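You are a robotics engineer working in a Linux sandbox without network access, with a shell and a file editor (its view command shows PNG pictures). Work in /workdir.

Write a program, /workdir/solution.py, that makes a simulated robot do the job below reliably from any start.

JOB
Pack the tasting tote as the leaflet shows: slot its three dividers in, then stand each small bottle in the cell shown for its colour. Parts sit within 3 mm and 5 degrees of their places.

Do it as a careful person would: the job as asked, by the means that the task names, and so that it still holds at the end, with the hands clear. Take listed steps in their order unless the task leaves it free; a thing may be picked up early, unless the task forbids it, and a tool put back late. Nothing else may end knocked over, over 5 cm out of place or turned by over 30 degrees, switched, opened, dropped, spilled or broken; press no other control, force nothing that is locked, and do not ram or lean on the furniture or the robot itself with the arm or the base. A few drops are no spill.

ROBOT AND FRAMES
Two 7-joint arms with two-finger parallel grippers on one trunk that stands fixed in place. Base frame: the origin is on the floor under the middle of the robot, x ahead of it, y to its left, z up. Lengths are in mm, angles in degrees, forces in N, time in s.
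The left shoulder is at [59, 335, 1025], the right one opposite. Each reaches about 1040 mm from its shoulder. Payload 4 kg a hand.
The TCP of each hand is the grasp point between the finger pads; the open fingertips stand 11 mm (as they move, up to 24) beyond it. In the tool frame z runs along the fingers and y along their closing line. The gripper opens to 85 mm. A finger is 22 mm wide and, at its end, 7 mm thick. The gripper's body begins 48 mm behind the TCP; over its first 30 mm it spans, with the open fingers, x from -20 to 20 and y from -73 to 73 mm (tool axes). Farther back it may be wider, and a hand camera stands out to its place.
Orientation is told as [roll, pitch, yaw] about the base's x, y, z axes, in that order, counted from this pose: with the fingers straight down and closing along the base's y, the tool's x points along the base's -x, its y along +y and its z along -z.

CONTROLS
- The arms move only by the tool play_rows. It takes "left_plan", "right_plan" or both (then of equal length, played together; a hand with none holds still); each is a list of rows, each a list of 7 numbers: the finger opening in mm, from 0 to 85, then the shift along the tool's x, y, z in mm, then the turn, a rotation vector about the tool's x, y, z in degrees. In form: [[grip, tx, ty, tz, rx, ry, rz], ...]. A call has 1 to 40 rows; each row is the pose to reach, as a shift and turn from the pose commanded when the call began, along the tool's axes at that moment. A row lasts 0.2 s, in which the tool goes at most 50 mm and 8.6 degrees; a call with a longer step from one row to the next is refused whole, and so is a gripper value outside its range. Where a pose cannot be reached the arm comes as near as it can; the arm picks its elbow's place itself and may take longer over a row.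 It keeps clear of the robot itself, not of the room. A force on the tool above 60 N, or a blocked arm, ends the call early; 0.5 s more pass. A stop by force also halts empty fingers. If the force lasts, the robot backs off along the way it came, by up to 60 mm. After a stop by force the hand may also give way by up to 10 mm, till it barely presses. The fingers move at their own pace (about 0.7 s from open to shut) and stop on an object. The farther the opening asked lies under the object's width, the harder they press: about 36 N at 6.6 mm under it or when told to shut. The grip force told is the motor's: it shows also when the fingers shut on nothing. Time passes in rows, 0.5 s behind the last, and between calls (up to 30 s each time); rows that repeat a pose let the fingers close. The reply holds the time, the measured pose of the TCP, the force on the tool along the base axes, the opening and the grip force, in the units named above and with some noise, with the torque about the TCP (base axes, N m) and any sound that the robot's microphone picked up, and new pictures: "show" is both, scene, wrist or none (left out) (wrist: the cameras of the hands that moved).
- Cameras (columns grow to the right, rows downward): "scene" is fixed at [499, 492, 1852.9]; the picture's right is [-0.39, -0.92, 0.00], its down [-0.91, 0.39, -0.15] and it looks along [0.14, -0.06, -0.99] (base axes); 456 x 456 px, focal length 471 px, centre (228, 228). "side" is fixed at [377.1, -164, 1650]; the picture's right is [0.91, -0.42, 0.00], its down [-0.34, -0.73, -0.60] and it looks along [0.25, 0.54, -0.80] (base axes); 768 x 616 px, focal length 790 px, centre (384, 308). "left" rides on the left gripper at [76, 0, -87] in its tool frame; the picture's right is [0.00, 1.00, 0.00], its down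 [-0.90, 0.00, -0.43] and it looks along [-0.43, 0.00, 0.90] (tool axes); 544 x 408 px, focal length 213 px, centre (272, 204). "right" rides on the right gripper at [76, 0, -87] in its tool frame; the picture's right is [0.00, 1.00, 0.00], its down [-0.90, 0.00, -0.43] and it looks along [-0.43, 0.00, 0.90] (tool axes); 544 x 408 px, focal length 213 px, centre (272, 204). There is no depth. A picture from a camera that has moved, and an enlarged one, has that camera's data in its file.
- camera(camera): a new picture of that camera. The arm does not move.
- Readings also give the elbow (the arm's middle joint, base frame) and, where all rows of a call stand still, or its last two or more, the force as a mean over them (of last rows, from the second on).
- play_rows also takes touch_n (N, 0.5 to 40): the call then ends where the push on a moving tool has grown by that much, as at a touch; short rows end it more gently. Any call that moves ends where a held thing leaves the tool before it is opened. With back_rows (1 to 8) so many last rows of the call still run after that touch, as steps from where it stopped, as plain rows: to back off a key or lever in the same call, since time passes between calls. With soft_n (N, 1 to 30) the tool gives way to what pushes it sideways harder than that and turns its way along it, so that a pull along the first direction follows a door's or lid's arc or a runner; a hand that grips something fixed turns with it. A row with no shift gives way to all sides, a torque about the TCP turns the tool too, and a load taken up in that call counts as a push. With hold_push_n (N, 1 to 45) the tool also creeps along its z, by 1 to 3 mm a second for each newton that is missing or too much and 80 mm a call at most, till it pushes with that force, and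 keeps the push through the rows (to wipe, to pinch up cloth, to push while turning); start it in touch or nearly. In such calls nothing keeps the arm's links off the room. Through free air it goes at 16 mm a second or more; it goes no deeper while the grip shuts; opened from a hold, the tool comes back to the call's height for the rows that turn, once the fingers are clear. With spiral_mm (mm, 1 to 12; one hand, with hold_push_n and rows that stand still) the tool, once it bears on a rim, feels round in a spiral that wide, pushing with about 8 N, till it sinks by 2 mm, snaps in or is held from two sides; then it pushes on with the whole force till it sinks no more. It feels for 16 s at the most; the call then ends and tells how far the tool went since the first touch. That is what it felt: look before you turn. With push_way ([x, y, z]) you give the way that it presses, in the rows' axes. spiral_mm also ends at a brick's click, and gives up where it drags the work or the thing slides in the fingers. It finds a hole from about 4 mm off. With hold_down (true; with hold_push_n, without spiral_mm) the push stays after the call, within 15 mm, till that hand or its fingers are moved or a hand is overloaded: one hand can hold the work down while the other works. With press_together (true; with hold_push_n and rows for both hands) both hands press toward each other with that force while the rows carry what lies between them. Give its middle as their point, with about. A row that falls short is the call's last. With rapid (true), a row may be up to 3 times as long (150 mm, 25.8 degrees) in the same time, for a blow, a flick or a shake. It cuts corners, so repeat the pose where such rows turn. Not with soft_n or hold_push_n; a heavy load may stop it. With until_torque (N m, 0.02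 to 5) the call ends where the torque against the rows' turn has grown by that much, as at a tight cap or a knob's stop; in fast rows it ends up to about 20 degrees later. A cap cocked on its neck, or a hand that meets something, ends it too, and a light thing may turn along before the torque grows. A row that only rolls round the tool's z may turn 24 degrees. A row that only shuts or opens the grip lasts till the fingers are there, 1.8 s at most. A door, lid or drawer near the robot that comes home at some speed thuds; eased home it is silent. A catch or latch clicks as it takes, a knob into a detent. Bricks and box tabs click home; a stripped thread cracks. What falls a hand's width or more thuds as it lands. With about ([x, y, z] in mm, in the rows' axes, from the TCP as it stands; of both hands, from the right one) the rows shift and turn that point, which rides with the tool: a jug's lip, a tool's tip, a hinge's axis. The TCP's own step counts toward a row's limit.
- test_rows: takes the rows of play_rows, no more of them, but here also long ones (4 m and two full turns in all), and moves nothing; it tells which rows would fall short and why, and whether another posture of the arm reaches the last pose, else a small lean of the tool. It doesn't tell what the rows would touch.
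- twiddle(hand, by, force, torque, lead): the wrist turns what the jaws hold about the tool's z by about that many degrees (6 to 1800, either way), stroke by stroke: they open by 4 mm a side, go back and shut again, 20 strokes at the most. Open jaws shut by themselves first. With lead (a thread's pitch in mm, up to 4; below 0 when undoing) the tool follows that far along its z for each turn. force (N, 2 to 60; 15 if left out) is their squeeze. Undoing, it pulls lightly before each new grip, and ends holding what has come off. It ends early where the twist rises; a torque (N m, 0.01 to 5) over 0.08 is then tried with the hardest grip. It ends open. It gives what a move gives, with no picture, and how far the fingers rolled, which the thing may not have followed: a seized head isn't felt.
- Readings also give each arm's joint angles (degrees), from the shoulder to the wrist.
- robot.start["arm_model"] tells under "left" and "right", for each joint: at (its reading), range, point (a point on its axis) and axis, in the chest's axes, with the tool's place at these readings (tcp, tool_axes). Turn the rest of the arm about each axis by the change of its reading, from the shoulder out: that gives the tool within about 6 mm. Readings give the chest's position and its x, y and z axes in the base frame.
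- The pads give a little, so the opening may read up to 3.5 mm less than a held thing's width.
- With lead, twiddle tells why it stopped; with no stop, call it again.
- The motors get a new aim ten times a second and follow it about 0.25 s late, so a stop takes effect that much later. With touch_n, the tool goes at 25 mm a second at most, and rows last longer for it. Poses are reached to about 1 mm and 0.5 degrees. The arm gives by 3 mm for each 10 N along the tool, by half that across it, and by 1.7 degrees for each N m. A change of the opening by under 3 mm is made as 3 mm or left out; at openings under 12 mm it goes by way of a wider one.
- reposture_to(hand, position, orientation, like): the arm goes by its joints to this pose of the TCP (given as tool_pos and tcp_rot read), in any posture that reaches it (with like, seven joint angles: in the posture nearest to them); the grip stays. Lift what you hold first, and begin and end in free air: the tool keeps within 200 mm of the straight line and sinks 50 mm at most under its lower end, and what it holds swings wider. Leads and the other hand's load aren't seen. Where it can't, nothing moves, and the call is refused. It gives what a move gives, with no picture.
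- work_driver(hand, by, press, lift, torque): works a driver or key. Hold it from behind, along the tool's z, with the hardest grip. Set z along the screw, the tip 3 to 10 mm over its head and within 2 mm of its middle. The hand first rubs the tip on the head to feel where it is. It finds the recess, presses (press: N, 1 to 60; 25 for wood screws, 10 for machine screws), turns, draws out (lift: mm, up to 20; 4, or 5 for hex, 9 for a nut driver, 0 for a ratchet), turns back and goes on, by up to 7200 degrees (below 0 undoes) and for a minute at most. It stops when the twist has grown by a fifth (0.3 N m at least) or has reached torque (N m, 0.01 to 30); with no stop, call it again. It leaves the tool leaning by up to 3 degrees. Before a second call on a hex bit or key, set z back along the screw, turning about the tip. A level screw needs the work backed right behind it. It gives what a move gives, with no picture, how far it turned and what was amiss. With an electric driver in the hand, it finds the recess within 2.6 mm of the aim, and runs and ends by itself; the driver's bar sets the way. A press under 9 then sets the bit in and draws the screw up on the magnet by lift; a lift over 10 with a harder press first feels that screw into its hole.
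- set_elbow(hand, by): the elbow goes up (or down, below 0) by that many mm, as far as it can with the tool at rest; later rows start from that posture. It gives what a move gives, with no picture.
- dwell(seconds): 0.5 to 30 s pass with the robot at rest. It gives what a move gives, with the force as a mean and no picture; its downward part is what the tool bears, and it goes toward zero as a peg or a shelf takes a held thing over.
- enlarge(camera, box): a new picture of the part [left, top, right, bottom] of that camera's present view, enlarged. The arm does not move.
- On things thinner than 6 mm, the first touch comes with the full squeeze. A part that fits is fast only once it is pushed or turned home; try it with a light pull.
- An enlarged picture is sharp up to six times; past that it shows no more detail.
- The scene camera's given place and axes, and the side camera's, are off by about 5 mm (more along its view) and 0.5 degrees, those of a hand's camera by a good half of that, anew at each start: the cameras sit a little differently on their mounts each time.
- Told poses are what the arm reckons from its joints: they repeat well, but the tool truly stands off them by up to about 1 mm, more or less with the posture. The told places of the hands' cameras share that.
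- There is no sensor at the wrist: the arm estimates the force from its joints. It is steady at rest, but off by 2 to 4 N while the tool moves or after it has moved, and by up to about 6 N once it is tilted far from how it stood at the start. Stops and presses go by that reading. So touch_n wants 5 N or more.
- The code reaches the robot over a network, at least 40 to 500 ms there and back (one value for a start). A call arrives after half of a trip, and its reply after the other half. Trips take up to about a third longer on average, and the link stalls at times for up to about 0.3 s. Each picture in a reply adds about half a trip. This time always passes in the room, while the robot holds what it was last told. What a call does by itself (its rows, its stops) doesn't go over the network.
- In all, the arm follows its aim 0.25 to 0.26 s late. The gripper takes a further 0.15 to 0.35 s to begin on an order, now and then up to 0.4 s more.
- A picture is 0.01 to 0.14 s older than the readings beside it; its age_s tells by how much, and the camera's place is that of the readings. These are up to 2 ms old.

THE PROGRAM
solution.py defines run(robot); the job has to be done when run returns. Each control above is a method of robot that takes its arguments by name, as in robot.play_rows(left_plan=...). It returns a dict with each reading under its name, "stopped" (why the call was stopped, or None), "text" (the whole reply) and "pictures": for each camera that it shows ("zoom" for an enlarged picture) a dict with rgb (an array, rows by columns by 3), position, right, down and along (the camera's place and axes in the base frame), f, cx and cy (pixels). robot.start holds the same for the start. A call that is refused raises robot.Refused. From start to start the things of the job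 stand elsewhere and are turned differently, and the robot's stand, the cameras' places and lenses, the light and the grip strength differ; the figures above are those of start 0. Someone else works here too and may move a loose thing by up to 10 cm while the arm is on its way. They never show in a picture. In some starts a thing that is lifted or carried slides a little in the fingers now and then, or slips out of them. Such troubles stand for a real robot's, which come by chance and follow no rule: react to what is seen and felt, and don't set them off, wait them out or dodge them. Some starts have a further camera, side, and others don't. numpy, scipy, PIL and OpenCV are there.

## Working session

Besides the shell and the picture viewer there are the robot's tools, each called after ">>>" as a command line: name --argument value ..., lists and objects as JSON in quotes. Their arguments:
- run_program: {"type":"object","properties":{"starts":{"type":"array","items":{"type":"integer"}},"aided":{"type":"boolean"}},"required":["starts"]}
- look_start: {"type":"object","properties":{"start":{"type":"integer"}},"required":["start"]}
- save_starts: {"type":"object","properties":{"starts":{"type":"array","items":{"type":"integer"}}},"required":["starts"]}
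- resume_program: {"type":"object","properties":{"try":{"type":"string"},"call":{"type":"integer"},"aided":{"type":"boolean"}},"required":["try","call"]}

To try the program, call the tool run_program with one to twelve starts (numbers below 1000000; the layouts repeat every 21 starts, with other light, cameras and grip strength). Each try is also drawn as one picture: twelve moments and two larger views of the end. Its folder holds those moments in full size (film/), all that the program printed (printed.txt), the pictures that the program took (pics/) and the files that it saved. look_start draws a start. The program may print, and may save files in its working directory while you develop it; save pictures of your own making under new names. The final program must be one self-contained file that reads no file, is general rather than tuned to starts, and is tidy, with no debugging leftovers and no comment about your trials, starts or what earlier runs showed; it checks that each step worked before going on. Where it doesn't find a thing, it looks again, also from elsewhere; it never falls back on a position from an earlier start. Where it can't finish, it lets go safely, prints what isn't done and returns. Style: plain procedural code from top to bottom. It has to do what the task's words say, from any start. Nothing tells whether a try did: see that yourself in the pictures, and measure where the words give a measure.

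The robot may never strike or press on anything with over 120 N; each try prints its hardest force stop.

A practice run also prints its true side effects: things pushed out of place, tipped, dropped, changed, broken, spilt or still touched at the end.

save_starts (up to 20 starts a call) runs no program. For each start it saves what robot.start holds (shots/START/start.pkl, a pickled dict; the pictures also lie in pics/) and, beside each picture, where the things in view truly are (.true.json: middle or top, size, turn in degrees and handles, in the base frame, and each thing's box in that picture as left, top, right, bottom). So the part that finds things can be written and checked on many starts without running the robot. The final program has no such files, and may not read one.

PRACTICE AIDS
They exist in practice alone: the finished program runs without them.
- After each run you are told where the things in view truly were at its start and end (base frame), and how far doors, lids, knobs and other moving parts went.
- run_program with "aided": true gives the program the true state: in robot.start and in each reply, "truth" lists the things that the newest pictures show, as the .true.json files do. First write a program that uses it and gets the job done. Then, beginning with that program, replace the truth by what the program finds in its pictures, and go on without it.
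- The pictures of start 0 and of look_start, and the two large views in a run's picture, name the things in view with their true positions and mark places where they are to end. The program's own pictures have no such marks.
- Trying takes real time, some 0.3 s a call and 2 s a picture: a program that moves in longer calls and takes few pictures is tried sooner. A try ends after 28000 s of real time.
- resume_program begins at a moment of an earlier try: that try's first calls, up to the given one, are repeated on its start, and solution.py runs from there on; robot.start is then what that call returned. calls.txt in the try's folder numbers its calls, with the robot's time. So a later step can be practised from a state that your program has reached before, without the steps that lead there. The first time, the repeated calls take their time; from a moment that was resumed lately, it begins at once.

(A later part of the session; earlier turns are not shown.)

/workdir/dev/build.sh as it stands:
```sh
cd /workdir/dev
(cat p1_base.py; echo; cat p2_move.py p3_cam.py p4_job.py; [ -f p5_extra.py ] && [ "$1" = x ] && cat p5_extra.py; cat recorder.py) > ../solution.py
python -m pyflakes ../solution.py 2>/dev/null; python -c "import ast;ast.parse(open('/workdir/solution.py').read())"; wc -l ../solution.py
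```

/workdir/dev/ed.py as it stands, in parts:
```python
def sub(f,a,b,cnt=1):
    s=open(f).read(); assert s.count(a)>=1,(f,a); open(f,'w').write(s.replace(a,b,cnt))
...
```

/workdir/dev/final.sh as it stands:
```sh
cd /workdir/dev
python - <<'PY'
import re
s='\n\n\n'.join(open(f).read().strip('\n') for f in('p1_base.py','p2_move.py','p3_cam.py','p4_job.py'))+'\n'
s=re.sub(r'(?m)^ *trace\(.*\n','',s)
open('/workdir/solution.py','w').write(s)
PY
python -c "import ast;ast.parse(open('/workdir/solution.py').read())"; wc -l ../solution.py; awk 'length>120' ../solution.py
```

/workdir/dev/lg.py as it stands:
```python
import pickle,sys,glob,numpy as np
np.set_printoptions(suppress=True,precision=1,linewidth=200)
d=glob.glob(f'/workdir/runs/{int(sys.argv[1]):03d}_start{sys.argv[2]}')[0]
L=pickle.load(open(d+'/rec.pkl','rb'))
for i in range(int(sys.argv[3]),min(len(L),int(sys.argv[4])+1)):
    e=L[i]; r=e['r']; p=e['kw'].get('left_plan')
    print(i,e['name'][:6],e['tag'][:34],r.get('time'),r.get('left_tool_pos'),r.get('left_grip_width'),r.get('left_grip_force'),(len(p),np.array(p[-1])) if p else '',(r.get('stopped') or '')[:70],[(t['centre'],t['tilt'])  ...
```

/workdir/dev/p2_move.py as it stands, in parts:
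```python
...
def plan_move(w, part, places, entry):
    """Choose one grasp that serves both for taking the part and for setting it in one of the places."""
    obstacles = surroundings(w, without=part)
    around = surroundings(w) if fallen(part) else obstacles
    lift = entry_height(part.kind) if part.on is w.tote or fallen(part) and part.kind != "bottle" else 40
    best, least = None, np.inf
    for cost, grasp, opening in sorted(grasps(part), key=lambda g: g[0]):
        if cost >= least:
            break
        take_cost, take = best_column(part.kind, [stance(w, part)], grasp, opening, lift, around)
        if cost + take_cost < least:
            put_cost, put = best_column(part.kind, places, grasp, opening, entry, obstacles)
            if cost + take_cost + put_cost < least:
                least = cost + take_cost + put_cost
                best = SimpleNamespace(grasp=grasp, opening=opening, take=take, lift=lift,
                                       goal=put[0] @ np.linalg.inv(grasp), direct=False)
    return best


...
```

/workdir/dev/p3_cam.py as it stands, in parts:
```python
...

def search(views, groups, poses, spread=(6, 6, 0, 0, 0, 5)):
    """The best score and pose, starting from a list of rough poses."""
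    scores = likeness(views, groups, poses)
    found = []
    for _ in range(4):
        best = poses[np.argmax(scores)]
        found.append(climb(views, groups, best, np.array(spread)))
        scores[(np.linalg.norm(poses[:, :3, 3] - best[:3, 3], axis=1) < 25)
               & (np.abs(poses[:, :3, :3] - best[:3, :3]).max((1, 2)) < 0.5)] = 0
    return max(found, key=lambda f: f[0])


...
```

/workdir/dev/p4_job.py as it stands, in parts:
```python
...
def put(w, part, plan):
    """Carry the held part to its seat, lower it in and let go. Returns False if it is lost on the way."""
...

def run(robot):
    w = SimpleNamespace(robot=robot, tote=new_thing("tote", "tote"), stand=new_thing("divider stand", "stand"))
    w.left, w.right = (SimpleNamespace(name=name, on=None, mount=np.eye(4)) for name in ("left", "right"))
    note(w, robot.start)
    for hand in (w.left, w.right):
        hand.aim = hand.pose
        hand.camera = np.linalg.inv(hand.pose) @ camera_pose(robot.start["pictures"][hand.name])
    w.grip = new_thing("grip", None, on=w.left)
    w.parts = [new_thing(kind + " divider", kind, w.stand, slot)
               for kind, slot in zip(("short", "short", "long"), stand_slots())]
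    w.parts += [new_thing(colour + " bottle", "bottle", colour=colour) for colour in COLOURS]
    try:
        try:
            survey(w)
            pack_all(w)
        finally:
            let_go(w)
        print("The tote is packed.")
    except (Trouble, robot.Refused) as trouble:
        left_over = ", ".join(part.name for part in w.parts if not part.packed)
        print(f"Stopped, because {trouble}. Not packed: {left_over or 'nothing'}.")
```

```bash
cd /workdir/dev; cat > /tmp/e7.py <<'EOF'
import sys,re; sys.path.insert(0,'/workdir/dev')
from ed import *
f='/workdir/dev/p2_move.py'
sub(f,'take_cost, take = best_column','take_cost, taking = best_column')
sub(f,'put_cost, put = best_column','put_cost, putting = best_column')
sub(f,'take=take, lift=lift','take=taking, lift=lift')
sub(f,'goal=put[0] @','goal=putting[0] @')
f='/workdir/dev/p3_cam.py'
sub(f,'poses, spread=(6, 6, 0, 0, 0, 5)):','poses, spread):')
f='/workdir/dev/p4_job.py'
sub(f,'''def run(robot):
''','''def run(robot):
    """Do the whole job. Where that fails, let go safely and tell what is not done."""
''')
EOF
python /tmp/e7.py; sh final.sh; python lint.py | head -3; sed -n '/^def approach/,$p' ../solution.py
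```

```text
1482 ../solution.py
unused top {'run'}
['frame', 'apply', 'raised', 'bearing', 'wrap', 'drum', 'solids', 'solids_of', 'surroundings', 'placed', 'gaps', 'camera_pose', 'inside', 'pose_grid', 'ring', 'rectangle', 'edge_matches']
def approach(w, part):
    """Take the left hand above a part, and look whether anything has been moved. Returns the plan."""
    for _ in range(4):
        plan = plan_part(w, part)
        if plan is None and part.on is w.stand and plan_move(w, part, [stance(w, part)], 40):
            pull_tote(w)
        elif plan is None:
            break
        else:
            travel(w, plan.take[-1])
            planned = where(part)
            views = [look(w, w.left), look(w, w.right, WORK_AREA)]
            follow(w, views)
            if np.linalg.norm(where(part)[:3, 3] - planned[:3, 3]) < 12:
                return (plan_part(w, part) or plan) if measure_standing(w, views[:1], part) else None
    raise Trouble(f"there is no way to take the {part.name} and set it in")


def take(w, part, plan):
    """Look closely at a part, grip it and lift it. Returns whether it hangs well in the fingers."""
    way = plan.take[0] @ np.linalg.inv(plan.grasp)
    must_move(w, plan.take[:1:-1], plan.opening if plan.lift > 40 else max(plan.opening, 36))
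    if not measure_standing(w, [look(w, w.left, bounds(part.on or part, 20))], part):
        return False
    way = nearest_way(part.kind, stance(w, part), way)
    goal = way @ plan.grasp
    must_move(w, [withdrawn(goal, 40)], plan.opening)
    if move(w, [goal], plan.opening, 5, touch_n=9) and w.left.pose[2, 3] > goal[2, 3] + 4:
        return False
    set_grip(w, 0)
    hold(w, part, way, plan.grasp)
    if not holding(w, part):
        part.on = part.pose = None
        set_grip(w, plan.opening)
        return False
    if move(w, [withdrawn(w.left.aim, plan.lift - 10)], 0, 10) or not holding(w, part):
        return False
    views = [look(w, hand, bounds(part, 20)) for hand in (w.left, w.right)]
    if part.kind != "bottle":
        centre_camera(w, views[0], part)
    return measure_held(w, views, part) < 12


def set_down(w, part, plan):
    """Carry the held bottle to just above the spot that is planned for it on the table."""
    for height in (HEADROOM + 10, HEADROOM):
        above = within_reach(raised(plan.goal, height) @ np.linalg.inv(w.grip.pose @ part.pose))
        if move(w, carry_path(w, part, w.left.aim, above), 0, 25) or not holding(w, part):
            return
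        measure_held(w, [look(w, hand, bounds(part, 20)) for hand in (w.left, w.right)], part)


def hover_pose(w, part, seat):
    """The tool's pose with the part above its seat, a divider turned so that the right camera sees its face."""
    in_hand = w.grip.pose @ part.pose
    obstacles = surroundings(w, without=part)
    balls = np.vstack([hand_balls(w.left.width), placed(in_hand, part_balls(part.kind))])
    sight = bearing(w.right.pose[:3, 3], seat[:3, 3])
    best, least = None, np.inf
    for turns in ([0],) if part.kind == "bottle" else ((0, 15, 30, 45), (-15, -30, -45)):
        for turn in turns:
            above = raised(seat, entry_height(part.kind) - 8 + HEADROOM) @ frame(yaw=turn) @ np.linalg.inv(in_hand)
            pose = within_reach(above)
            if turn and clearance(placed(pose, balls), obstacles) < 12:
                break
            cost = (max(0, 45 - abs(wrap(heading(pose) - sight, 180))) + strain(pose) + 0.1 * abs(turn)
                    + 0.3 * np.linalg.norm(pose[:3, 3] - above[:3, 3]))
            if cost < least:
                best, least = pose, cost
    return best


def measure_tote(w, part):
    """Look at the tote and a part in or over it with both cameras, and measure the tote. Returns the views."""
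    around = np.vstack([bounds(w.tote, 14), bounds(part, 8)])
    views = [look(w, w.left, around), look(w, w.right, around)]
    before = w.tote.pose
    share = measure(w, views, w.tote, (6, 6, 0, 0, 0, 3))
    if share < 0.72:
        w.tote.pose = before
        follow(w, [look(w, w.left), look(w, w.right, WORK_AREA)])
        around = np.vstack([bounds(w.tote, 45), bounds(part, 8)])
        views = [look(w, w.left, around), look(w, w.right, around)]
        measure_widely(w, views, w.tote)
        if measure(w, views, w.tote, (2, 2, 0, 0, 0, 1)) < 0.65:
            raise Trouble("the tote cannot be made out")
    adjust(w.tote, edge_matches(w, views, w.tote, [w.tote]), (1, 1, 0, 0, 0, 0.5), [w.right], 0.2)
    return views


def lower(w, part, goal):
    """Lower the held part till it is home or meets something. Returns how far above the goal the tool stays.

    Every move ends a little off, so a bottle is kept just off the floor till it hangs over the cell's middle."""
    bottom = (w.grip.pose @ part.pose)[:3, 3]
    for _ in range(5):
        stopped = move(w, [raised(goal, 1 if part.kind == "bottle" else -3)], 0, 5, touch_n=8)
        miss = apply(w.left.pose, bottom) - apply(goal, bottom)
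        if stopped or part.kind != "bottle" or np.linalg.norm(miss[:2]) < 0.7:
            break
    return w.left.pose[2, 3] - goal[2, 3]


def put(w, part, plan):
    """Carry the held part to its seat, lower it in and let go. Returns False if it is lost on the way."""
    way = plan.goal
    for dither in DITHER:
        seat = nearest_way(part.kind, w.tote.pose @ part.seat, way)
        if move(w, carry_path(w, part, w.left.aim, hover_pose(w, part, seat)), 0, 35) or not holding(w, part):
            return False
        views = measure_tote(w, part)
        planned, seat = seat, nearest_way(part.kind, w.tote.pose @ part.seat, way)
        if np.linalg.norm(seat[:3, 3] - planned[:3, 3]) > 10:
            continue
        measure_held(w, views, part)
        goal = seat @ frame(*dither) @ np.linalg.inv(w.grip.pose @ part.pose)
        entry = entry_height(part.kind)
        above = within_reach(raised(goal, max(entry, w.left.aim[2, 3] - goal[2, 3])))
        if move(w, [above, raised(goal, entry)], 0, 15) or not holding(w, part):
            return False
        gap = lower(w, part, goal)
        if not holding(w, part):
            return False
        if gap < 9:
            set_grip(w, OPENING[part.kind])
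            part.on, part.pose = w.tote, part.seat
            must_move(w, [within_reach(raised(w.left.aim, 45))], OPENING[part.kind], 20)
            return True
        if move(w, [raised(w.left.aim, entry - gap)], 0, 10) or not holding(w, part):
            return False
    raise Trouble(f"the {part.name} does not go in")


def seated(w, part):
    """Look whether a part stands well in its seat."""
    travel(w, raised(w.left.aim, max(0, SAFE_HEIGHT + 20 - w.left.aim[2, 3])))
    views = measure_tote(w, part)
    part.pose = raised(part.seat, 5)
    share = measure(w, views, part, (3, 3, 7, 0, 0, 0) if part.kind == "bottle" else (1, 1, 7, 1, 0, 0))
    error = offset(part.seat, part.pose)
    if share < 0.4 or error[2] > 2.5 or np.linalg.norm(error[:2]) > 2.5:
        return False
    part.pose = part.seat
    return True


def pull_tote(w):
    """Take the tote by its wall and draw it a little nearer."""
    rim = [frame(x, s * (TOTE_Y - TOTE_WALL / 2), TOTE_Z) for x in (-PITCH, 0, PITCH) for s in (-1, 1)]
    rim += [frame(s * (TOTE_X - TOTE_WALL / 2), y * PITCH, TOTE_Z, 90) for y in (-0.5, 0.5) for s in (-1, 1)]
    cost, poses = best_column("tote", [w.tote.pose @ place for place in rim], hand_pose((0, 0, -2), 0, 10),
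                              OPENING["tote"], 40, surroundings(w))
    outline = np.insert(apply(w.tote.pose, border(rectangle(TOTE_X, TOTE_Y, 20), 12)), 3, 0, axis=1)
    others = solids_of(neighbours(w, w.tote))
    towards = bearing(w.tote.pose[:3, 3], SHOULDER)
    shifts = [frame(*frame(yaw=towards + turn)[:2, 0] * 30) for turn in (0, -25, 25, -50, 50)]
    shifts = [shift for shift in shifts if clearance(placed(shift, outline), others) > 3]
    if cost == np.inf or not shifts:
        raise Trouble("the tote stands too far away and cannot be drawn nearer")
    travel(w, poses[-1])
    must_move(w, poses[:1:-1], OPENING["tote"])
    if not move(w, poses[:1], OPENING["tote"], 5, touch_n=9) and abs(set_grip(w, 0) - TOTE_WALL) < 4:
        move(w, [shifts[0] @ w.left.aim], 0, 5, touch_n=20)
        w.tote.pose = frame(*(w.left.pose - poses[0])[:2, 3]) @ w.tote.pose
    set_grip(w, OPENING["tote"])
    rise(w, OPENING["tote"])
    measure_tote(w, w.tote)


def put_aside(w, part):
    """Take the held part to a safe place: a bottle to just above the bare table, a divider into its stand."""
    waiting = [other for other in w.parts if other.on is w.stand]
    if part.kind == "bottle":
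        places = free_spots(w, part, False)
    else:
        places = [w.stand.pose @ frame(*slot[:3, 3]) for slot in stand_slots()
                  if all(abs(slot[1, 3] - other.pose[1, 3]) > STAND_PITCH / 2 for other in waiting)]
    cost, poses = best_column(part.kind, places, np.linalg.inv(w.grip.pose @ part.pose), OPENING[part.kind], 40,
                              surroundings(w, without=part))
    if cost == np.inf or move(w, carry_path(w, part, w.left.aim, poses[3]) + poses[2:3], 0, 25):
        return
    if part.kind != "bottle":
        slot = np.linalg.inv(w.stand.pose) @ poses[0]
        views = [look(w, hand, bounds(w.stand, 20)) for hand in (w.left, w.right)]
        measure(w, views, w.stand, (8, 8, 0, 0, 0, 3), [w.stand] + waiting)
        for shift in (0, 1, -1, 2, -2, 3, -3):
            goal = w.stand.pose @ frame(y=shift) @ slot
            if move(w, [raised(w.left.aim, 6), raised(goal, 28)], 0, 10) or lower(w, part, goal) < 9:
                break


def let_go(w):
    """Set down what the left hand holds, and lift the hand clear."""
    for part in w.parts:
        if holding(w, part):
            move(w, [raised(w.left.aim, TABLE + 25 - w.left.aim[2, 3])], 0, 5, touch_n=7)
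            set_grip(w, w.left.width + 14)
            part.on = part.pose = None
    rise(w, w.left.width)


def find_again(w, part):
    """Look round for a part, and for whatever else has been pushed or knocked over."""
    part.on = part.pose = None
    views = []
    for lookouts, least in zip(LOOKOUTS, (1.55, 1.2)):
        views += look_round(w, lookouts)
        follow(w, views)
        if locate(w, views, part, least):
            break
    else:
        raise Trouble(f"the {part.name} is lost")
    for other in w.parts:
        if other.on is None and other.pose is not None:
            screen(w, views, other)
            if likeness(views, marks(w, other), other.pose[None])[0] < 0.55:
                locate(w, views, other, 1.2)


def attempt(w, part):
    """Try once to bring a part from where it was last seen to its seat. Returns whether it is there."""
    if part.on is w.tote and np.linalg.norm(offset(part.seat, part.pose)[:3]) < 10:
        travel(w, hand_pose(where(part)[:3, 3] * (1, 1, 0) + (-90, 0, SAFE_HEIGHT), 0, 25))
        if seated(w, part):
            return True
    plan = approach(w, part)
    if not plan or not take(w, part, plan):
        return False
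    if not plan.direct:
        set_down(w, part, plan)
        return False
    try:
        return put(w, part, plan) and seated(w, part)
    finally:
        if holding(w, part):
            put_aside(w, part)


def pack(w, part):
    """Bring one part to its seat, starting afresh whenever a step fails."""
    troubles = 0
    for _ in range(8):
        try:
            part.packed = part.pose is not None and attempt(w, part)
            if part.packed:
                return
        except (Trouble, w.robot.Refused):
            troubles += 1
            if troubles > 2:
                raise
        let_go(w)
        find_again(w, part)
    raise Trouble(f"the {part.name} does not stay in the fingers or in its seat")


def pack_all(w):
    """Pack the parts in their order. Then look whether each cap shows its colour over its cell."""
    for _ in range(3):
        for part in w.parts:
            if not part.packed:
                pack(w, part)
        views = measure_tote(w, w.parts[-1])
        for part in w.parts[3:]:
            screen(w, views, part)
            part.packed = likeness(views, marks(w, part)[:1], where(part)[None])[0] > 0.5
            if not part.packed:
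                part.on = part.pose = None
        if all(part.packed for part in w.parts):
            return
    raise Trouble("the bottles do not stay in their cells")


def new_thing(name, kind, on=None, pose=None, colour=None):
    """The record of a thing. Its seat is the pose in the tote where it is to end."""
    return SimpleNamespace(name=name, kind=kind, on=on, pose=pose, colour=colour, seat=None, packed=False)


def run(robot):
    """Do the whole job. Where that fails, let go safely and tell what is not done."""
    w = SimpleNamespace(robot=robot, tote=new_thing("tote", "tote"), stand=new_thing("divider stand", "stand"))
    w.left, w.right = (SimpleNamespace(name=name, on=None, mount=np.eye(4)) for name in ("left", "right"))
    note(w, robot.start)
    for hand in (w.left, w.right):
        hand.aim = hand.pose
        hand.camera = np.linalg.inv(hand.pose) @ camera_pose(robot.start["pictures"][hand.name])
    w.grip = new_thing("grip", None, on=w.left)
    w.parts = [new_thing(kind + " divider", kind, w.stand, slot)
               for kind, slot in zip(("short", "short", "long"), stand_slots())]
    w.parts += [new_thing(colour + " bottle", "bottle", colour=colour) for colour in COLOURS]
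    try:
        try:
            survey(w)
            pack_all(w)
        finally:
            let_go(w)
        print("The tote is packed.")
    except (Trouble, robot.Refused) as trouble:
        left_over = ", ".join(part.name for part in w.parts if not part.packed)
        print(f"Stopped, because {trouble}. Not packed: {left_over or 'nothing'}.")
```

>>> run_program --starts '[200,201,202,203,204,205,206,207,208,209,210,211]'

```text
start 200: the program ran to its end; ended at 379 s after 230 calls; force stops 0; side effects: none; picture: runs/036_start200/film.png
truly, at the start (base frame, mm): tasting tote middle [706.0, 382.0, 784.0], turned -83.0 degrees; short divider middle [666.0, 616.0, 798.0], turned -27.0 degrees; short divider middle [646.0, 576.0, 798.0], turned -27.0 degrees; long divider middle [686.0, 657.0, 809.0], turned -27.0 degrees; small elderberry bottle middle [691.0, 204.0, 832.0], turned -157.0 degrees; small gooseberry bottle middle [515.0, 161.0, 832.0], turned -38.0 degrees; small raspberry bottle middle [636.0, 45.0, 832.0], turned -69.0 degrees; small dandelion bottle middle [568.0, -88.0, 832.0], turned 3.0 degrees; small blueberry bottle middle [807.0, 74.0, 832.0], turned -72.0 degrees; small rosehip bottle middle [518.0, 460.0, 832.0], turned 64.0 degrees
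truly, at the end (base frame, mm): tasting tote middle [706.0, 382.0, 784.0], turned -83.0 degrees; short divider middle [703.0, 410.0, 798.0], turned 7.0 degrees; short divider middle [710.0, 354.0, 798.0], turned 7.0 degrees; long divider middle [707.0, 382.0, 809.0], turned -83.0 degrees; small elderberry bottle middle [729.0, 441.0, 840.0], turned -135.0 degrees; small gooseberry bottle middle [734.0, 385.0, 840.0], turned -47.0 degrees; small raspberry bottle middle [743.0, 328.0, 840.0], turned -48.0 degrees; small dandelion bottle middle [671.0, 435.0, 840.0], turned 55.0 degrees; small blueberry bottle middle [678.0, 379.0, 840.0], turned -65.0 degrees; small rosehip bottle middle [685.0, 321.0, 840.0], turned 9.0 degrees; divider stand middle [665.0, 615.0, 754.0], turned -117.0 degrees; leaflet middle [974.0, 484.0, 873.0], turned -70.0 degrees
The tote is packed.

start 201: the program ran to its end; ended at 386 s after 225 calls; force stops 0; side effects: none; picture: runs/036_start201/film.png
truly, at the start (base frame, mm): tasting tote middle [742.0, 414.0, 784.0], turned 93.0 degrees; short divider middle [616.0, 624.0, 798.0], turned -18.0 degrees; short divider middle [602.0, 582.0, 798.0], turned -18.0 degrees; long divider middle [630.0, 667.0, 809.0], turned -18.0 degrees; small elderberry bottle middle [612.0, -35.0, 832.0], turned -164.0 degrees; small gooseberry bottle middle [749.0, -84.0, 832.0], turned -1.0 degrees; small raspberry bottle middle [575.0, 51.0, 832.0], turned 156.0 degrees; small dandelion bottle middle [645.0, 184.0, 832.0], turned 100.0 degrees; small blueberry bottle middle [532.0, 256.0, 832.0], turned 16.0 degrees; small rosehip bottle middle [614.0, 418.0, 832.0], turned -21.0 degrees; divider stand middle [615.0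, 623.0, 754.0], turned -108.0 degrees
truly, at the end (base frame, mm): tasting tote middle [742.0, 415.0, 784.0], turned 93.0 degrees; short divider middle [743.0, 386.0, 798.0], turned 3.0 degrees; short divider middle [740.0, 443.0, 798.0], turned 3.0 degrees; long divider middle [742.0, 415.0, 809.0], turned 93.0 degrees; small elderberry bottle middle [717.0, 357.0, 840.0], turned -130.0 degrees; small gooseberry bottle middle [713.0, 414.0, 840.0], turned 45.0 degrees; small raspberry bottle middle [712.0, 470.0, 840.0], turned -155.0 degrees; small dandelion bottle middle [776.0, 360.0, 840.0], turned 118.0 degrees; small blueberry bottle middle [772.0, 415.0, 840.0], turned 25.0 degrees; small rosehip bottle middle [766.0, 473.0, 840.0], turned -3.0 degrees; leaflet middle [975.0, 440.0, 873.0], turned -90.0 degrees; divider stand middle [616.0, 624.0, 754.0], turned -109.0 degrees
The tote is packed.

start 202: the program ran to its end; ended at 410 s after 237 calls; force stops 0; side effects: none; picture: runs/036_start202/film.png
truly, at the start (base frame, mm): tasting tote middle [731.0, 449.0, 784.0], turned -173.0 degrees; short divider middle [590.0, 738.0, 798.0], turned -18.0 degrees; short divider middle [576.0, 695.0, 798.0], turned -18.0 degrees; long divider middle [604.0, 781.0, 809.0], turned -18.0 degrees; small elderberry bottle middle [638.0, 255.0, 832.0], turned 53.0 degrees; small gooseberry bottle middle [793.0, 171.0, 832.0], turned -62.0 degrees; small raspberry bottle middle [556.0, 406.0, 832.0], turned -166.0 degrees; small dandelion bottle middle [618.0, 75.0, 832.0], turned 74.0 degrees; small blueberry bottle middle [625.0, 166.0, 832.0], turned 19.0 degrees; small rosehip bottle middle [788.0, 270.0, 832.0], turned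 120.0 degrees; divider stand middle [589.0, 737.0, 754.0], turned -108.0 degrees
truly, at the end (base frame, mm): tasting tote middle [701.0, 443.0, 784.0], turned -173.0 degrees; short divider middle [673.0, 439.0, 798.0], turned 97.0 degrees; short divider middle [729.0, 445.0, 798.0], turned 97.0 degrees; long divider middle [701.0, 442.0, 809.0], turned 6.0 degrees; small elderberry bottle middle [761.0, 420.0, 840.0], turned 75.0 degrees; small gooseberry bottle middle [704.0, 413.0, 840.0], turned -40.0 degrees; small raspberry bottle middle [648.0, 406.0, 840.0], turned 171.0 degrees; small dandelion bottle middle [755.0, 477.0, 840.0], turned 110.0 degrees; small blueberry bottle middle [697.0, 470.0, 840.0], turned 41.0 degrees; small rosehip bottle middle [641.0, 465.0, 840.0], turned 127.0 degrees; divider stand middle [590.0, 738.0, 754.0], turned -108.0 degrees; leaflet middle [981.0, 321.0, 873.0], turned -96.0 degrees
The tote is packed.

start 203: the program ran to its end; ended at 408 s after 234 calls; force stops 0; side effects: none; picture: runs/036_start203/film.png
truly, at the start (base frame, mm): tasting tote middle [672.0, 374.0, 784.0], turned -3.0 degrees; short divider middle [602.0, 528.0, 798.0], turned 6.0 degrees; short divider middle [607.0, 484.0, 798.0], turned 6.0 degrees; long divider middle [597.0, 574.0, 809.0], turned 6.0 degrees; small elderberry bottle middle [616.0, 182.0, 832.0], turned 111.0 degrees; small gooseberry bottle middle [583.0, 17.0, 832.0], turned 78.0 degrees; small raspberry bottle middle [685.0, -70.0, 832.0], turned 102.0 degrees; small dandelion bottle middle [673.0, 97.0, 832.0], turned 150.0 degrees; small blueberry bottle middle [534.0, 138.0, 832.0], turned 0.0 degrees; small rosehip bottle middle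 [534.0, -111.0, 832.0], turned -76.0 degrees; divider stand middle [602.0, 527.0, 754.0], turned -84.0 degrees
truly, at the end (base frame, mm): tasting tote middle [673.0, 372.0, 784.0], turned -3.0 degrees; short divider middle [645.0, 374.0, 798.0], turned 87.0 degrees; short divider middle [702.0, 370.0, 798.0], turned 87.0 degrees; long divider middle [673.0, 372.0, 809.0], turned -3.0 degrees; small elderberry bottle middle [618.0, 402.0, 840.0], turned 138.0 degrees; small gooseberry bottle middle [675.0, 401.0, 840.0], turned 120.0 degrees; small raspberry bottle middle [732.0, 397.0, 840.0], turned 147.0 degrees; small dandelion bottle middle [614.0, 348.0, 840.0], turned 176.0 degrees; small blueberry bottle middle [671.0, 343.0, 840.0], turned 15.0 degrees; small rosehip bottle middle [728.0, 340.0, 840.0], turned -20.0 degrees; divider stand middle [602.0, 532.0, 754.0], turned -85.0 degrees; leaflet middle [989.0, 425.0, 873.0], turned -91.0 degrees
The tote is packed.

start 204: the program ran to its end; ended at 356 s after 224 calls; force stops 0; side effects: none; picture: runs/036_start204/film.png
truly, at the start (base frame, mm): tasting tote middle [738.0, 352.0, 784.0], turned -159.0 degrees; short divider middle [619.0, 555.0, 798.0], turned -8.0 degrees; short divider middle [613.0, 511.0, 798.0], turned -8.0 degrees; long divider middle [626.0, 600.0, 809.0], turned -8.0 degrees; small elderberry bottle middle [712.0, 168.0, 832.0], turned 137.0 degrees; small gooseberry bottle middle [556.0, -8.0, 832.0], turned -176.0 degrees; small raspberry bottle middle [535.0, 268.0, 832.0], turned -11.0 degrees; small dandelion bottle middle [550.0, 85.0, 832.0], turned 77.0 degrees; small blueberry bottle middle [626.0, 183.0, 832.0], turned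 -81.0 degrees; small rosehip bottle middle [649.0, 11.0, 832.0], turned 12.0 degrees; divider stand middle [619.0, 554.0, 754.0], turned -98.0 degrees
truly, at the end (base frame, mm): tasting tote middle [738.0, 352.0, 784.0], turned -159.0 degrees; short divider middle [712.0, 342.0, 798.0], turned -69.0 degrees; short divider middle [765.0, 362.0, 798.0], turned -69.0 degrees; long divider middle [738.0, 352.0, 809.0], turned 21.0 degrees; small elderberry bottle middle [801.0, 345.0, 840.0], turned 159.0 degrees; small gooseberry bottle middle [748.0, 325.0, 840.0], turned -139.0 degrees; small raspberry bottle middle [696.0, 305.0, 840.0], turned 10.0 degrees; small dandelion bottle middle [781.0, 398.0, 840.0], turned 98.0 degrees; small blueberry bottle middle [728.0, 379.0, 840.0], turned -60.0 degrees; small rosehip bottle middle [675.0, 357.0, 840.0], turned 34.0 degrees; divider stand middle [619.0, 557.0, 754.0], turned -98.0 degrees; leaflet middle [998.0, 257.0, 873.0], turned -86.0 degrees
The tote is packed.

start 205: the program ran to its end; ended at 439 s after 268 calls; force stops 0; side effects: none; picture: runs/036_start205/film.png
truly, at the start (base frame, mm): tasting tote middle [755.0, 417.0, 784.0], turned -6.0 degrees; short divider middle [587.0, 663.0, 798.0], turned -13.0 degrees; short divider middle [577.0, 619.0, 798.0], turned -13.0 degrees; long divider middle [597.0, 707.0, 809.0], turned -13.0 degrees; small elderberry bottle middle [699.0, 268.0, 832.0], turned -17.0 degrees; small gooseberry bottle middle [711.0, -63.0, 832.0], turned 84.0 degrees; small raspberry bottle middle [695.0, 185.0, 832.0], turned 57.0 degrees; small dandelion bottle middle [577.0, 28.0, 832.0], turned 153.0 degrees; small blueberry bottle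 middle [607.0, 247.0, 832.0], turned -108.0 degrees; small rosehip bottle middle [874.0, 49.0, 832.0], turned 29.0 degrees; divider stand middle [586.0, 661.0, 754.0], turned -103.0 degrees
truly, at the end (base frame, mm): tasting tote middle [755.0, 417.0, 784.0], turned -6.0 degrees; short divider middle [726.0, 420.0, 798.0], turned 84.0 degrees; short divider middle [782.0, 414.0, 798.0], turned 84.0 degrees; long divider middle [754.0, 417.0, 809.0], turned -6.0 degrees; small elderberry bottle middle [701.0, 452.0, 840.0], turned -8.0 degrees; small gooseberry bottle middle [757.0, 445.0, 840.0], turned 123.0 degrees; small raspberry bottle middle [812.0, 438.0, 840.0], turned 83.0 degrees; small dandelion bottle middle [695.0, 395.0, 840.0], turned -167.0 degrees; small blueberry bottle middle [752.0, 389.0, 840.0], turned -99.0 degrees; small rosehip bottle middle [809.0, 382.0, 840.0], turned 68.0 degrees; leaflet middle [1025.0, 405.0, 873.0], turned -79.0 degrees; divider stand middle [587.0, 663.0, 754.0], turned -104.0 degrees
The tote is packed.

start 206: the program ran to its end; ended at 378 s after 240 calls; force stops 0; side effects: none; picture: runs/036_start206/film.png
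truly, at the start (base frame, mm): tasting tote middle [736.0, 365.0, 784.0], turned 72.0 degrees; short divider middle [710.0, 570.0, 798.0], turned -6.0 degrees; short divider middle [705.0, 525.0, 798.0], turned -6.0 degrees; long divider middle [715.0, 615.0, 809.0], turned -6.0 degrees; small elderberry bottle middle [559.0, 1.0, 832.0], turned -32.0 degrees; small gooseberry bottle middle [590.0, 137.0, 832.0], turned 155.0 degrees; small raspberry bottle middle [678.0, -25.0, 832.0], turned -70.0 degrees; small dandelion bottle middle [753.0, 166.0, 832.0], turned -132.0 degrees; small blueberry bottle middle [599.0, 426.0, 832.0], turned 99.0 degrees; small rosehip bottle middle [843.0, 182.0, 832.0], turned -64.0 degrees
truly, at the end (base frame, mm): tasting tote middle [737.0, 365.0, 784.0], turned 72.0 degrees; short divider middle [727.0, 338.0, 798.0], turned -18.0 degrees; short divider middle [745.0, 392.0, 798.0], turned -18.0 degrees; long divider middle [736.0, 365.0, 809.0], turned 72.0 degrees; small elderberry bottle middle [691.0, 320.0, 840.0], turned -5.0 degrees; small gooseberry bottle middle [710.0, 375.0, 840.0], turned -178.0 degrees; small raspberry bottle middle [727.0, 427.0, 840.0], turned -28.0 degrees; small dandelion bottle middle [746.0, 302.0, 840.0], turned -113.0 degrees; small blueberry bottle middle [764.0, 357.0, 840.0], turned 97.0 degrees; small rosehip bottle middle [781.0, 411.0, 840.0], turned -52.0 degrees; leaflet middle [1006.0, 248.0, 873.0], turned -88.0 degrees; divider stand middle [710.0, 573.0, 754.0], turned -96.0 degrees
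The tote is packed.

start 207: the program ran to its end; ended at 483 s after 267 calls; force stops 0; side effects: none; picture: runs/036_start207/film.png
truly, at the start (base frame, mm): tasting tote middle [605.0, 335.0, 784.0], turned -106.0 degrees; short divider middle [648.0, 550.0, 798.0], turned 8.0 degrees; short divider middle [654.0, 506.0, 798.0], turned 8.0 degrees; long divider middle [642.0, 595.0, 809.0], turned 8.0 degrees; small elderberry bottle middle [611.0, -42.0, 832.0], turned 8.0 degrees; small gooseberry bottle middle [627.0, 34.0, 832.0], turned -14.0 degrees; small raspberry bottle middle [813.0, 78.0, 832.0], turned -103.0 degrees; small dandelion bottle middle [822.0, 285.0, 832.0], turned -10.0 degrees; small blueberry bottle middle [570.0, 153.0, 832.0], turned -134.0 degrees; small rosehip bottle middle [696.0, 139.0, 832.0], turned -130.0 degrees; divider stand middle [648.0, 549.0, 754.0], turned -82.0 degrees
truly, at the end (base frame, mm): tasting tote middle [605.0, 335.0, 784.0], turned -107.0 degrees; short divider middle [597.0, 307.0, 798.0], turned -17.0 degrees; short divider middle [614.0, 362.0, 798.0], turned -17.0 degrees; long divider middle [605.0, 334.0, 809.0], turned 73.0 degrees; small elderberry bottle middle [649.0, 381.0, 840.0], turned 40.0 degrees; small gooseberry bottle middle [632.0, 326.0, 840.0], turned 14.0 degrees; small raspberry bottle middle [616.0, 271.0, 840.0], turned -89.0 degrees; small dandelion bottle middle [593.0, 397.0, 840.0], turned -12.0 degrees; small blueberry bottle middle [578.0, 342.0, 840.0], turned -122.0 degrees; small rosehip bottle middle [562.0, 287.0, 840.0], turned -100.0 degrees; divider stand middle [648.0, 550.0, 754.0], turned -82.0 degrees
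The tote is packed.

start 208: the program ran to its end; ended at 114 s after 66 calls; force stops 0; side effects: none; picture: runs/036_start208/film.png
truly, at the start (base frame, mm): tasting tote middle [706.0, 411.0, 784.0], turned 93.0 degrees; short divider middle [602.0, 625.0, 798.0], turned 19.0 degrees; short divider middle [617.0, 583.0, 798.0], turned 19.0 degrees; long divider middle [588.0, 668.0, 809.0], turned 19.0 degrees; small elderberry bottle middle [600.0, 109.0, 832.0], turned -146.0 degrees; small gooseberry bottle middle [694.0, 193.0, 832.0], turned -124.0 degrees; small raspberry bottle middle [624.0, 19.0, 832.0], turned -141.0 degrees; small dandelion bottle middle [586.0, 267.0, 832.0], turned -173.0 degrees; small blueberry bottle middle [718.0, -38.0, 832.0], turned 38.0 degrees; small rosehip bottle middle [581.0, 384.0, 832.0], turned 100.0 degrees; divider stand middle [603.0, 624.0, 754.0], turned -71.0 degrees
truly, at the end (base frame, mm): tasting tote middle [706.0, 411.0, 784.0], turned 93.0 degrees; short divider middle [603.0, 627.0, 798.0], turned 18.0 degrees; short divider middle [705.0, 440.0, 798.0], turned 3.0 degrees; long divider middle [587.0, 669.0, 809.0], turned 19.0 degrees; small elderberry bottle middle [600.0, 109.0, 832.0], turned -146.0 degrees; small gooseberry bottle middle [694.0, 193.0, 832.0], turned -124.0 degrees; small raspberry bottle middle [624.0, 19.0, 832.0], turned -141.0 degrees; small dandelion bottle middle [586.0, 267.0, 832.0], turned -173.0 degrees; small blueberry bottle middle [718.0, -38.0, 832.0], turned 38.0 degrees; small rosehip bottle middle [581.0, 384.0, 832.0], turned 100.0 degrees; divider stand middle [602.0, 627.0, 754.0], turned -71.0 degrees
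Stopped, because the short divider is lost. Not packed: short divider, long divider, red bottle, green bottle, purple bottle, orange bottle, blue bottle, yellow bottle.

start 209: the program ran to its end; ended at 373 s after 227 calls; force stops 0; side effects: none; picture: runs/036_start209/film.png
truly, at the start (base frame, mm): tasting tote middle [690.0, 372.0, 784.0], turned -133.0 degrees; short divider middle [724.0, 606.0, 798.0], turned -12.0 degrees; short divider middle [714.0, 562.0, 798.0], turned -12.0 degrees; long divider middle [733.0, 650.0, 809.0], turned -12.0 degrees; small elderberry bottle middle [681.0, -68.0, 832.0], turned -154.0 degrees; small gooseberry bottle middle [609.0, 80.0, 832.0], turned -87.0 degrees; small raspberry bottle middle [716.0, 165.0, 832.0], turned 6.0 degrees; small dandelion bottle middle [532.0, 200.0, 832.0], turned 150.0 degrees; small blueberry bottle middle [562.0, -21.0, 832.0], turned -72.0 degrees; small rosehip bottle middle [847.0, 104.0, 832.0], turned 179.0 degrees
truly, at the end (base frame, mm): tasting tote middle [691.0, 372.0, 784.0], turned -133.0 degrees; short divider middle [672.0, 351.0, 798.0], turned -43.0 degrees; short divider middle [710.0, 393.0, 798.0], turned -42.0 degrees; long divider middle [691.0, 372.0, 809.0], turned 48.0 degrees; small elderberry bottle middle [750.0, 394.0, 840.0], turned -122.0 degrees; small gooseberry bottle middle [713.0, 353.0, 840.0], turned -55.0 degrees; small raspberry bottle middle [674.0, 311.0, 840.0], turned 24.0 degrees; small dandelion bottle middle [710.0, 433.0, 840.0], turned -163.0 degrees; small blueberry bottle middle [671.0, 390.0, 840.0], turned -39.0 degrees; small rosehip bottle middle [631.0, 349.0, 840.0], turned 166.0 degrees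; divider stand middle [725.0, 611.0, 754.0], turned -101.0 degrees; leaflet middle [970.0, 425.0, 873.0], turned -86.0 degrees
The tote is packed.

start 210: the program ran to its end; ended at 396 s after 224 calls; force stops 0; side effects: none; picture: runs/036_start210/film.png
truly, at the start (base frame, mm): tasting tote middle [737.0, 382.0, 784.0], turned -89.0 degrees; short divider middle [626.0, 641.0, 798.0], turned -33.0 degrees; short divider middle [602.0, 603.0, 798.0], turned -33.0 degrees; long divider middle [650.0, 679.0, 809.0], turned -33.0 degrees; small elderberry bottle middle [591.0, 373.0, 832.0], turned 7.0 degrees; small gooseberry bottle middle [679.0, 97.0, 832.0], turned -126.0 degrees; small raspberry bottle middle [747.0, 218.0, 832.0], turned -26.0 degrees; small dandelion bottle middle [593.0, 68.0, 832.0], turned 148.0 degrees; small blueberry bottle middle [548.0, 292.0, 832.0], turned 154.0 degrees; small rosehip bottle middle [564.0, 157.0, 832.0], turned 18.0 degrees; divider stand middle [625.0, 640.0, 754.0], turned -123.0 degrees
truly, at the end (base frame, mm): tasting tote middle [737.0, 382.0, 784.0], turned -89.0 degrees; short divider middle [739.0, 354.0, 798.0], turned 1.0 degrees; short divider middle [737.0, 411.0, 798.0], turned 2.0 degrees; long divider middle [738.0, 382.0, 809.0], turned 91.0 degrees; small elderberry bottle middle [766.0, 440.0, 840.0], turned 23.0 degrees; small gooseberry bottle middle [767.0, 384.0, 840.0], turned -109.0 degrees; small raspberry bottle middle [767.0, 327.0, 840.0], turned -9.0 degrees; small dandelion bottle middle [709.0, 439.0, 840.0], turned 180.0 degrees; small blueberry bottle middle [709.0, 382.0, 840.0], turned -175.0 degrees; small rosehip bottle middle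 [711.0, 325.0, 840.0], turned 19.0 degrees; divider stand middle [623.0, 636.0, 754.0], turned -123.0 degrees; leaflet middle [1041.0, 356.0, 873.0], turned -94.0 degrees
The tote is packed.

start 211: the program ran to its end; ended at 376 s after 227 calls; force stops 0; side effects: none; picture: runs/036_start211/film.png
truly, at the start (base frame, mm): tasting tote middle [777.0, 434.0, 784.0], turned 166.0 degrees; short divider middle [602.0, 683.0, 798.0], turned 30.0 degrees; short divider middle [625.0, 644.0, 798.0], turned 30.0 degrees; long divider middle [580.0, 722.0, 809.0], turned 30.0 degrees; small elderberry bottle middle [601.0, 537.0, 832.0], turned 77.0 degrees; small gooseberry bottle middle [719.0, 258.0, 832.0], turned 69.0 degrees; small raspberry bottle middle [610.0, 81.0, 832.0], turned 25.0 degrees; small dandelion bottle middle [507.0, 56.0, 832.0], turned -176.0 degrees; small blueberry bottle middle [549.0, 215.0, 832.0], turned 111.0 degrees; small rosehip bottle middle [612.0, 442.0, 832.0], turned -165.0 degrees; divider stand middle [603.0, 682.0, 754.0], turned -60.0 degrees
truly, at the end (base frame, mm): tasting tote middle [777.0, 433.0, 784.0], turned 166.0 degrees; short divider middle [749.0, 439.0, 798.0], turned 76.0 degrees; short divider middle [805.0, 426.0, 798.0], turned 76.0 degrees; long divider middle [777.0, 432.0, 809.0], turned -14.0 degrees; small elderberry bottle middle [825.0, 389.0, 840.0], turned 68.0 degrees; small gooseberry bottle middle [770.0, 405.0, 840.0], turned 71.0 degrees; small raspberry bottle middle [715.0, 418.0, 840.0], turned 55.0 degrees; small dandelion bottle middle [840.0, 446.0, 840.0], turned -127.0 degrees; small blueberry bottle middle [782.0, 458.0, 840.0], turned 86.0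 degrees; small rosehip bottle middle [729.0, 473.0, 840.0], turned 158.0 degrees; divider stand middle [602.0, 684.0, 754.0], turned -60.0 degrees; leaflet middle [1044.0, 386.0, 873.0], turned -96.0 degrees
The tote is packed.
```

```bash
cd /workdir/runs/036_start208; sed -n 40,68p calls.txt | cut -c1-170; ls pics | grep png | tail -16 | tr '\n' ' '; cp /workdir/solution.py /workdir/dev/final_a.py; cd /workdir/dev; sh build.sh
```

```text
40 75.6 s play_rows
41 75.7 s enlarge
42 75.9 s enlarge
43 78.9 s play_rows
44 79.0 s camera
45 79.2 s enlarge
46 82.3 s play_rows
47 82.5 s enlarge
48 83.8 s play_rows
49 86.5 s play_rows
50 88.1 s play_rows
51 89.8 s play_rows
52 91.7 s play_rows
53 94.0 s play_rows
54 94.1 s camera
55 96.8 s play_rows
56 96.9 s camera
57 99.7 s play_rows
58 99.8 s camera
59 100.1 s enlarge
60 106.9 s play_rows
61 107.0 s camera
62 110.2 s play_rows
63 110.3 s camera
64 113.4 s play_rows
65 113.5 s camera
66 113.8 s enlarge
039_zoom.png 041_zoom.png 042_zoom.png 052_zoom.png 053_zoom.png 055_left.png 056_zoom.png 059_zoom.png 068_left.png 070_left.png 073_left.png 074_zoom.png 077_left.png 079_left.png 082_left.png 083_zoom.png 1537 ../solution.py
```

View /workdir/runs/036_start208/film.png

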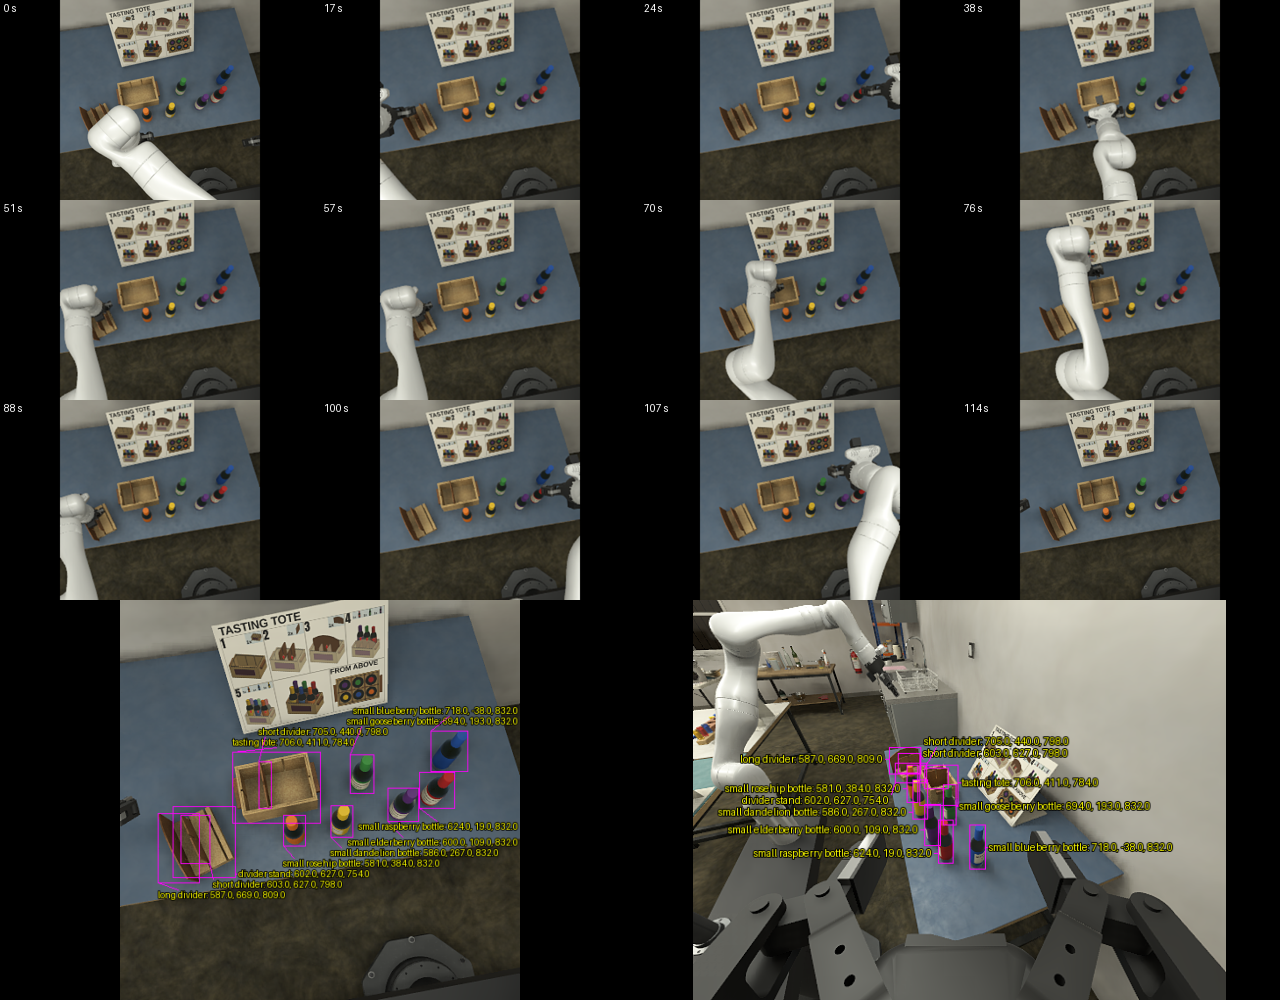

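>>> run_program --starts '[208]' --aided true

```text
start 208: the program ran to its end; ended at 428 s after 262 calls; force stops 0; side effects: none; picture: runs/037_start208/film.png
truly, at the start (base frame, mm): tasting tote middle [706.0, 411.0, 784.0], turned 93.0 degrees; short divider middle [602.0, 625.0, 798.0], turned 19.0 degrees; short divider middle [617.0, 583.0, 798.0], turned 19.0 degrees; long divider middle [588.0, 668.0, 809.0], turned 19.0 degrees; small elderberry bottle middle [600.0, 109.0, 832.0], turned -146.0 degrees; small gooseberry bottle middle [694.0, 193.0, 832.0], turned -124.0 degrees; small raspberry bottle middle [624.0, 19.0, 832.0], turned -141.0 degrees; small dandelion bottle middle [586.0, 267.0, 832.0], turned -173.0 degrees; small blueberry bottle middle [718.0, -38.0, 832.0], turned 38.0 degrees; small rosehip bottle middle [581.0, 384.0, 832.0], turned 100.0 degrees; divider stand middle [603.0, 624.0, 754.0], turned -71.0 degrees
truly, at the end (base frame, mm): tasting tote middle [706.0, 413.0, 784.0], turned 93.0 degrees; short divider middle [707.0, 385.0, 798.0], turned 3.0 degrees; short divider middle [704.0, 442.0, 798.0], turned 3.0 degrees; long divider middle [706.0, 414.0, 809.0], turned 92.0 degrees; small elderberry bottle middle [680.0, 355.0, 840.0], turned -114.0 degrees; small gooseberry bottle middle [677.0, 412.0, 840.0], turned -92.0 degrees; small raspberry bottle middle [674.0, 470.0, 840.0], turned -94.0 degrees; small dandelion bottle middle [736.0, 356.0, 840.0], turned 174.0 degrees; small blueberry bottle middle [734.0, 414.0, 840.0], turned 94.0 degrees; small rosehip bottle middle [730.0, 471.0, 840.0], turned 132.0 degrees; leaflet middle [1003.0, 282.0, 873.0], turned -86.0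 degrees; divider stand middle [602.0, 626.0, 754.0], turned -72.0 degrees
The tote is packed.
```

```bash
cd /workdir/dev; python score.py 37 | cut -c1-170; python lg.py 37 208 46 56 short | cut -c1-250; ls ../runs/036_start208/pics | tr '\n' ' '; cat ../runs/036_start208/pics/068_left.json
```

```text
208 worst 1.8 ok stan 0.61 tote 0.82 held 0.69 seat 0.77 slid [30]
     80 inserted long divider 73.72 stopped in row 10  [ 0.3 -0.8 73.7] 0
     86 inserted long divider 72.1 stopped in row 11  [-0.2 -2.6 72.1] 0
     211 located blue bottle 1.67 None [717.5 -40.8 740. ] 1.0 [1.7 1.2 1.2 1.2]
46 play_r move<must_move<take<attempt<pack 82.0 [605.2, 624.7, 886.9] 36.5 0.0 (6, array([ 36. ,  -9.2,   2.4, 116.5,   0. ,  -0. ,  -0. ]))  [([602.0, 626.0, 798.0], 0), ([704.0, 440.0, 798.0], 0)]
47 enlarg look<take<attempt<pack<pack_all None None None None   [([602.0, 626.0, 798.0], 0), ([704.0, 440.0, 798.0], 0)]
48 play_r move<must_move<take<attempt<pack 83.5 [604.5, 625.0, 887.6] 14.4 0.0 (3, array([14. , -1.1, -0.8, -0.5,  0. ,  0. ,  0.2]))  [([602.0, 626.0, 798.0], 0), ([704.0, 440.0, 798.0], 0)]
49 play_r move<take<attempt<pack<pack_all 86.1 [604.3, 625.0, 847.7] 14.4 0.0 (10, array([14. , -3.7, -0.2, 39.7,  0. ,  0. ,  0. ]))  [([602.0, 626.0, 798.0], 0), ([704.0, 440.0, 798.0], 0)]
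50 play_r set_grip<take<attempt<pack<pack_al 87.8 [604.2, 625.1, 847.6] 4.0 31.0 (3, array([0., 0., 0., 0., 0., 0., 0.]))  [([602.0, 625.0, 798.0], 0), ([704.0, 440.0, 798.0], 0)]
51 play_r move<take<attempt<pack<pack_all 89.7 [604.1, 625.3, 877.7] 4.0 31.3 (6, array([  0. ,   2.6,   0. , -29.9,  -0. ,  -0. ,  -0. ]))  [([602.0, 625.0, 828.0], 0), ([704.0, 440.0, 798.0], 0)]
52 enlarg look<take<attempt<pack<pack_all None None None None   [([602.0, 625.0, 828.0], 0), ([704.0, 440.0, 798.0], 0)]
53 enlarg look<take<attempt<pack<pack_all None None None None   [([602.0, 625.0, 828.0], 0), ([704.0, 440.0, 798.0], 0)]
54 play_r move<put<attempt<pack<pack_all 94.8 [706.3, 382.1, 952.3] 4.0 31.4 (20, array([  0. ,  30. , 262.9, -72.1,  -1.3,   0.1,  15.3]))  [([705.0, 383.0, 903.0], 0), ([704.0, 440.0, 798.0], 0)]
55 enlarg look<measure_tote<put<attempt<pack None None None None   [([705.0, 383.0, 903.0], 0), ([704.0, 440.0, 798.0], 0)]
56 enlarg look<measure_tote<put<attempt<pack None None None None   [([705.0, 383.0, 903.0], 0), ([704.0, 440.0, 798.0], 0)]
000_left.json 000_left.png 000_right.json 000_right.png 000_scene.json 000_scene.png 000_side.json 000_side.png 008_left.json 008_left.png 010_left.json 010_left.png 013_left.json 013_left.png 014_zoom.json 014_zoom.png 017_zoom.json 017_zoom.png 019_zoom.json 019_zoom.png 022_zoom.json 022_zoom.png 024_zoom.json 024_zoom.png 025_zoom.json 025_zoom.png 028_left.json 028_left.png 029_zoom.json 029_zoom.png 031_zoom.json 031_zoom.png 038_zoom.json 038_zoom.png 039_zoom.json 039_zoom.png 041_zoom.json 041_zoom.png 042_zoom.json 042_zoom.png 052_zoom.json 052_zoom.png 053_zoom.json 053_zoom.png 055_left.json 055_left.png 056_zoom.json 056_zoom.png 059_zoom.json 059_zoom.png 068_left.json 068_left.png 070_left.json 070_left.png 073_left.json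 073_left.png 074_zoom.json 074_zoom.png 077_left.json 077_left.png 079_left.json 079_left.png 082_left.json 082_left.png 083_zoom.json 083_zoom.png {"position": [601.2, 599.5, 1257.0], "right": [-0.0032, -1.0, -0.0036], "down": [-0.9952, 0.0028, 0.0972], "along": [-0.0972, 0.0038, -0.9952], "f": 213.1, "cx": 272.0, "cy": 204.0, "age_s": 0.029}
```

```bash
cd /workdir; cat > solution.py <<'EOF'
def run(robot):
    r = robot.start
    print(r["text"][:420], r.get("stopped"))
    print([(t["name"], t["centre"], t["tilt"]) for t in r.get("truth", []) if "divider" in t["name"]])
EOF
```

```text
(no output)
```

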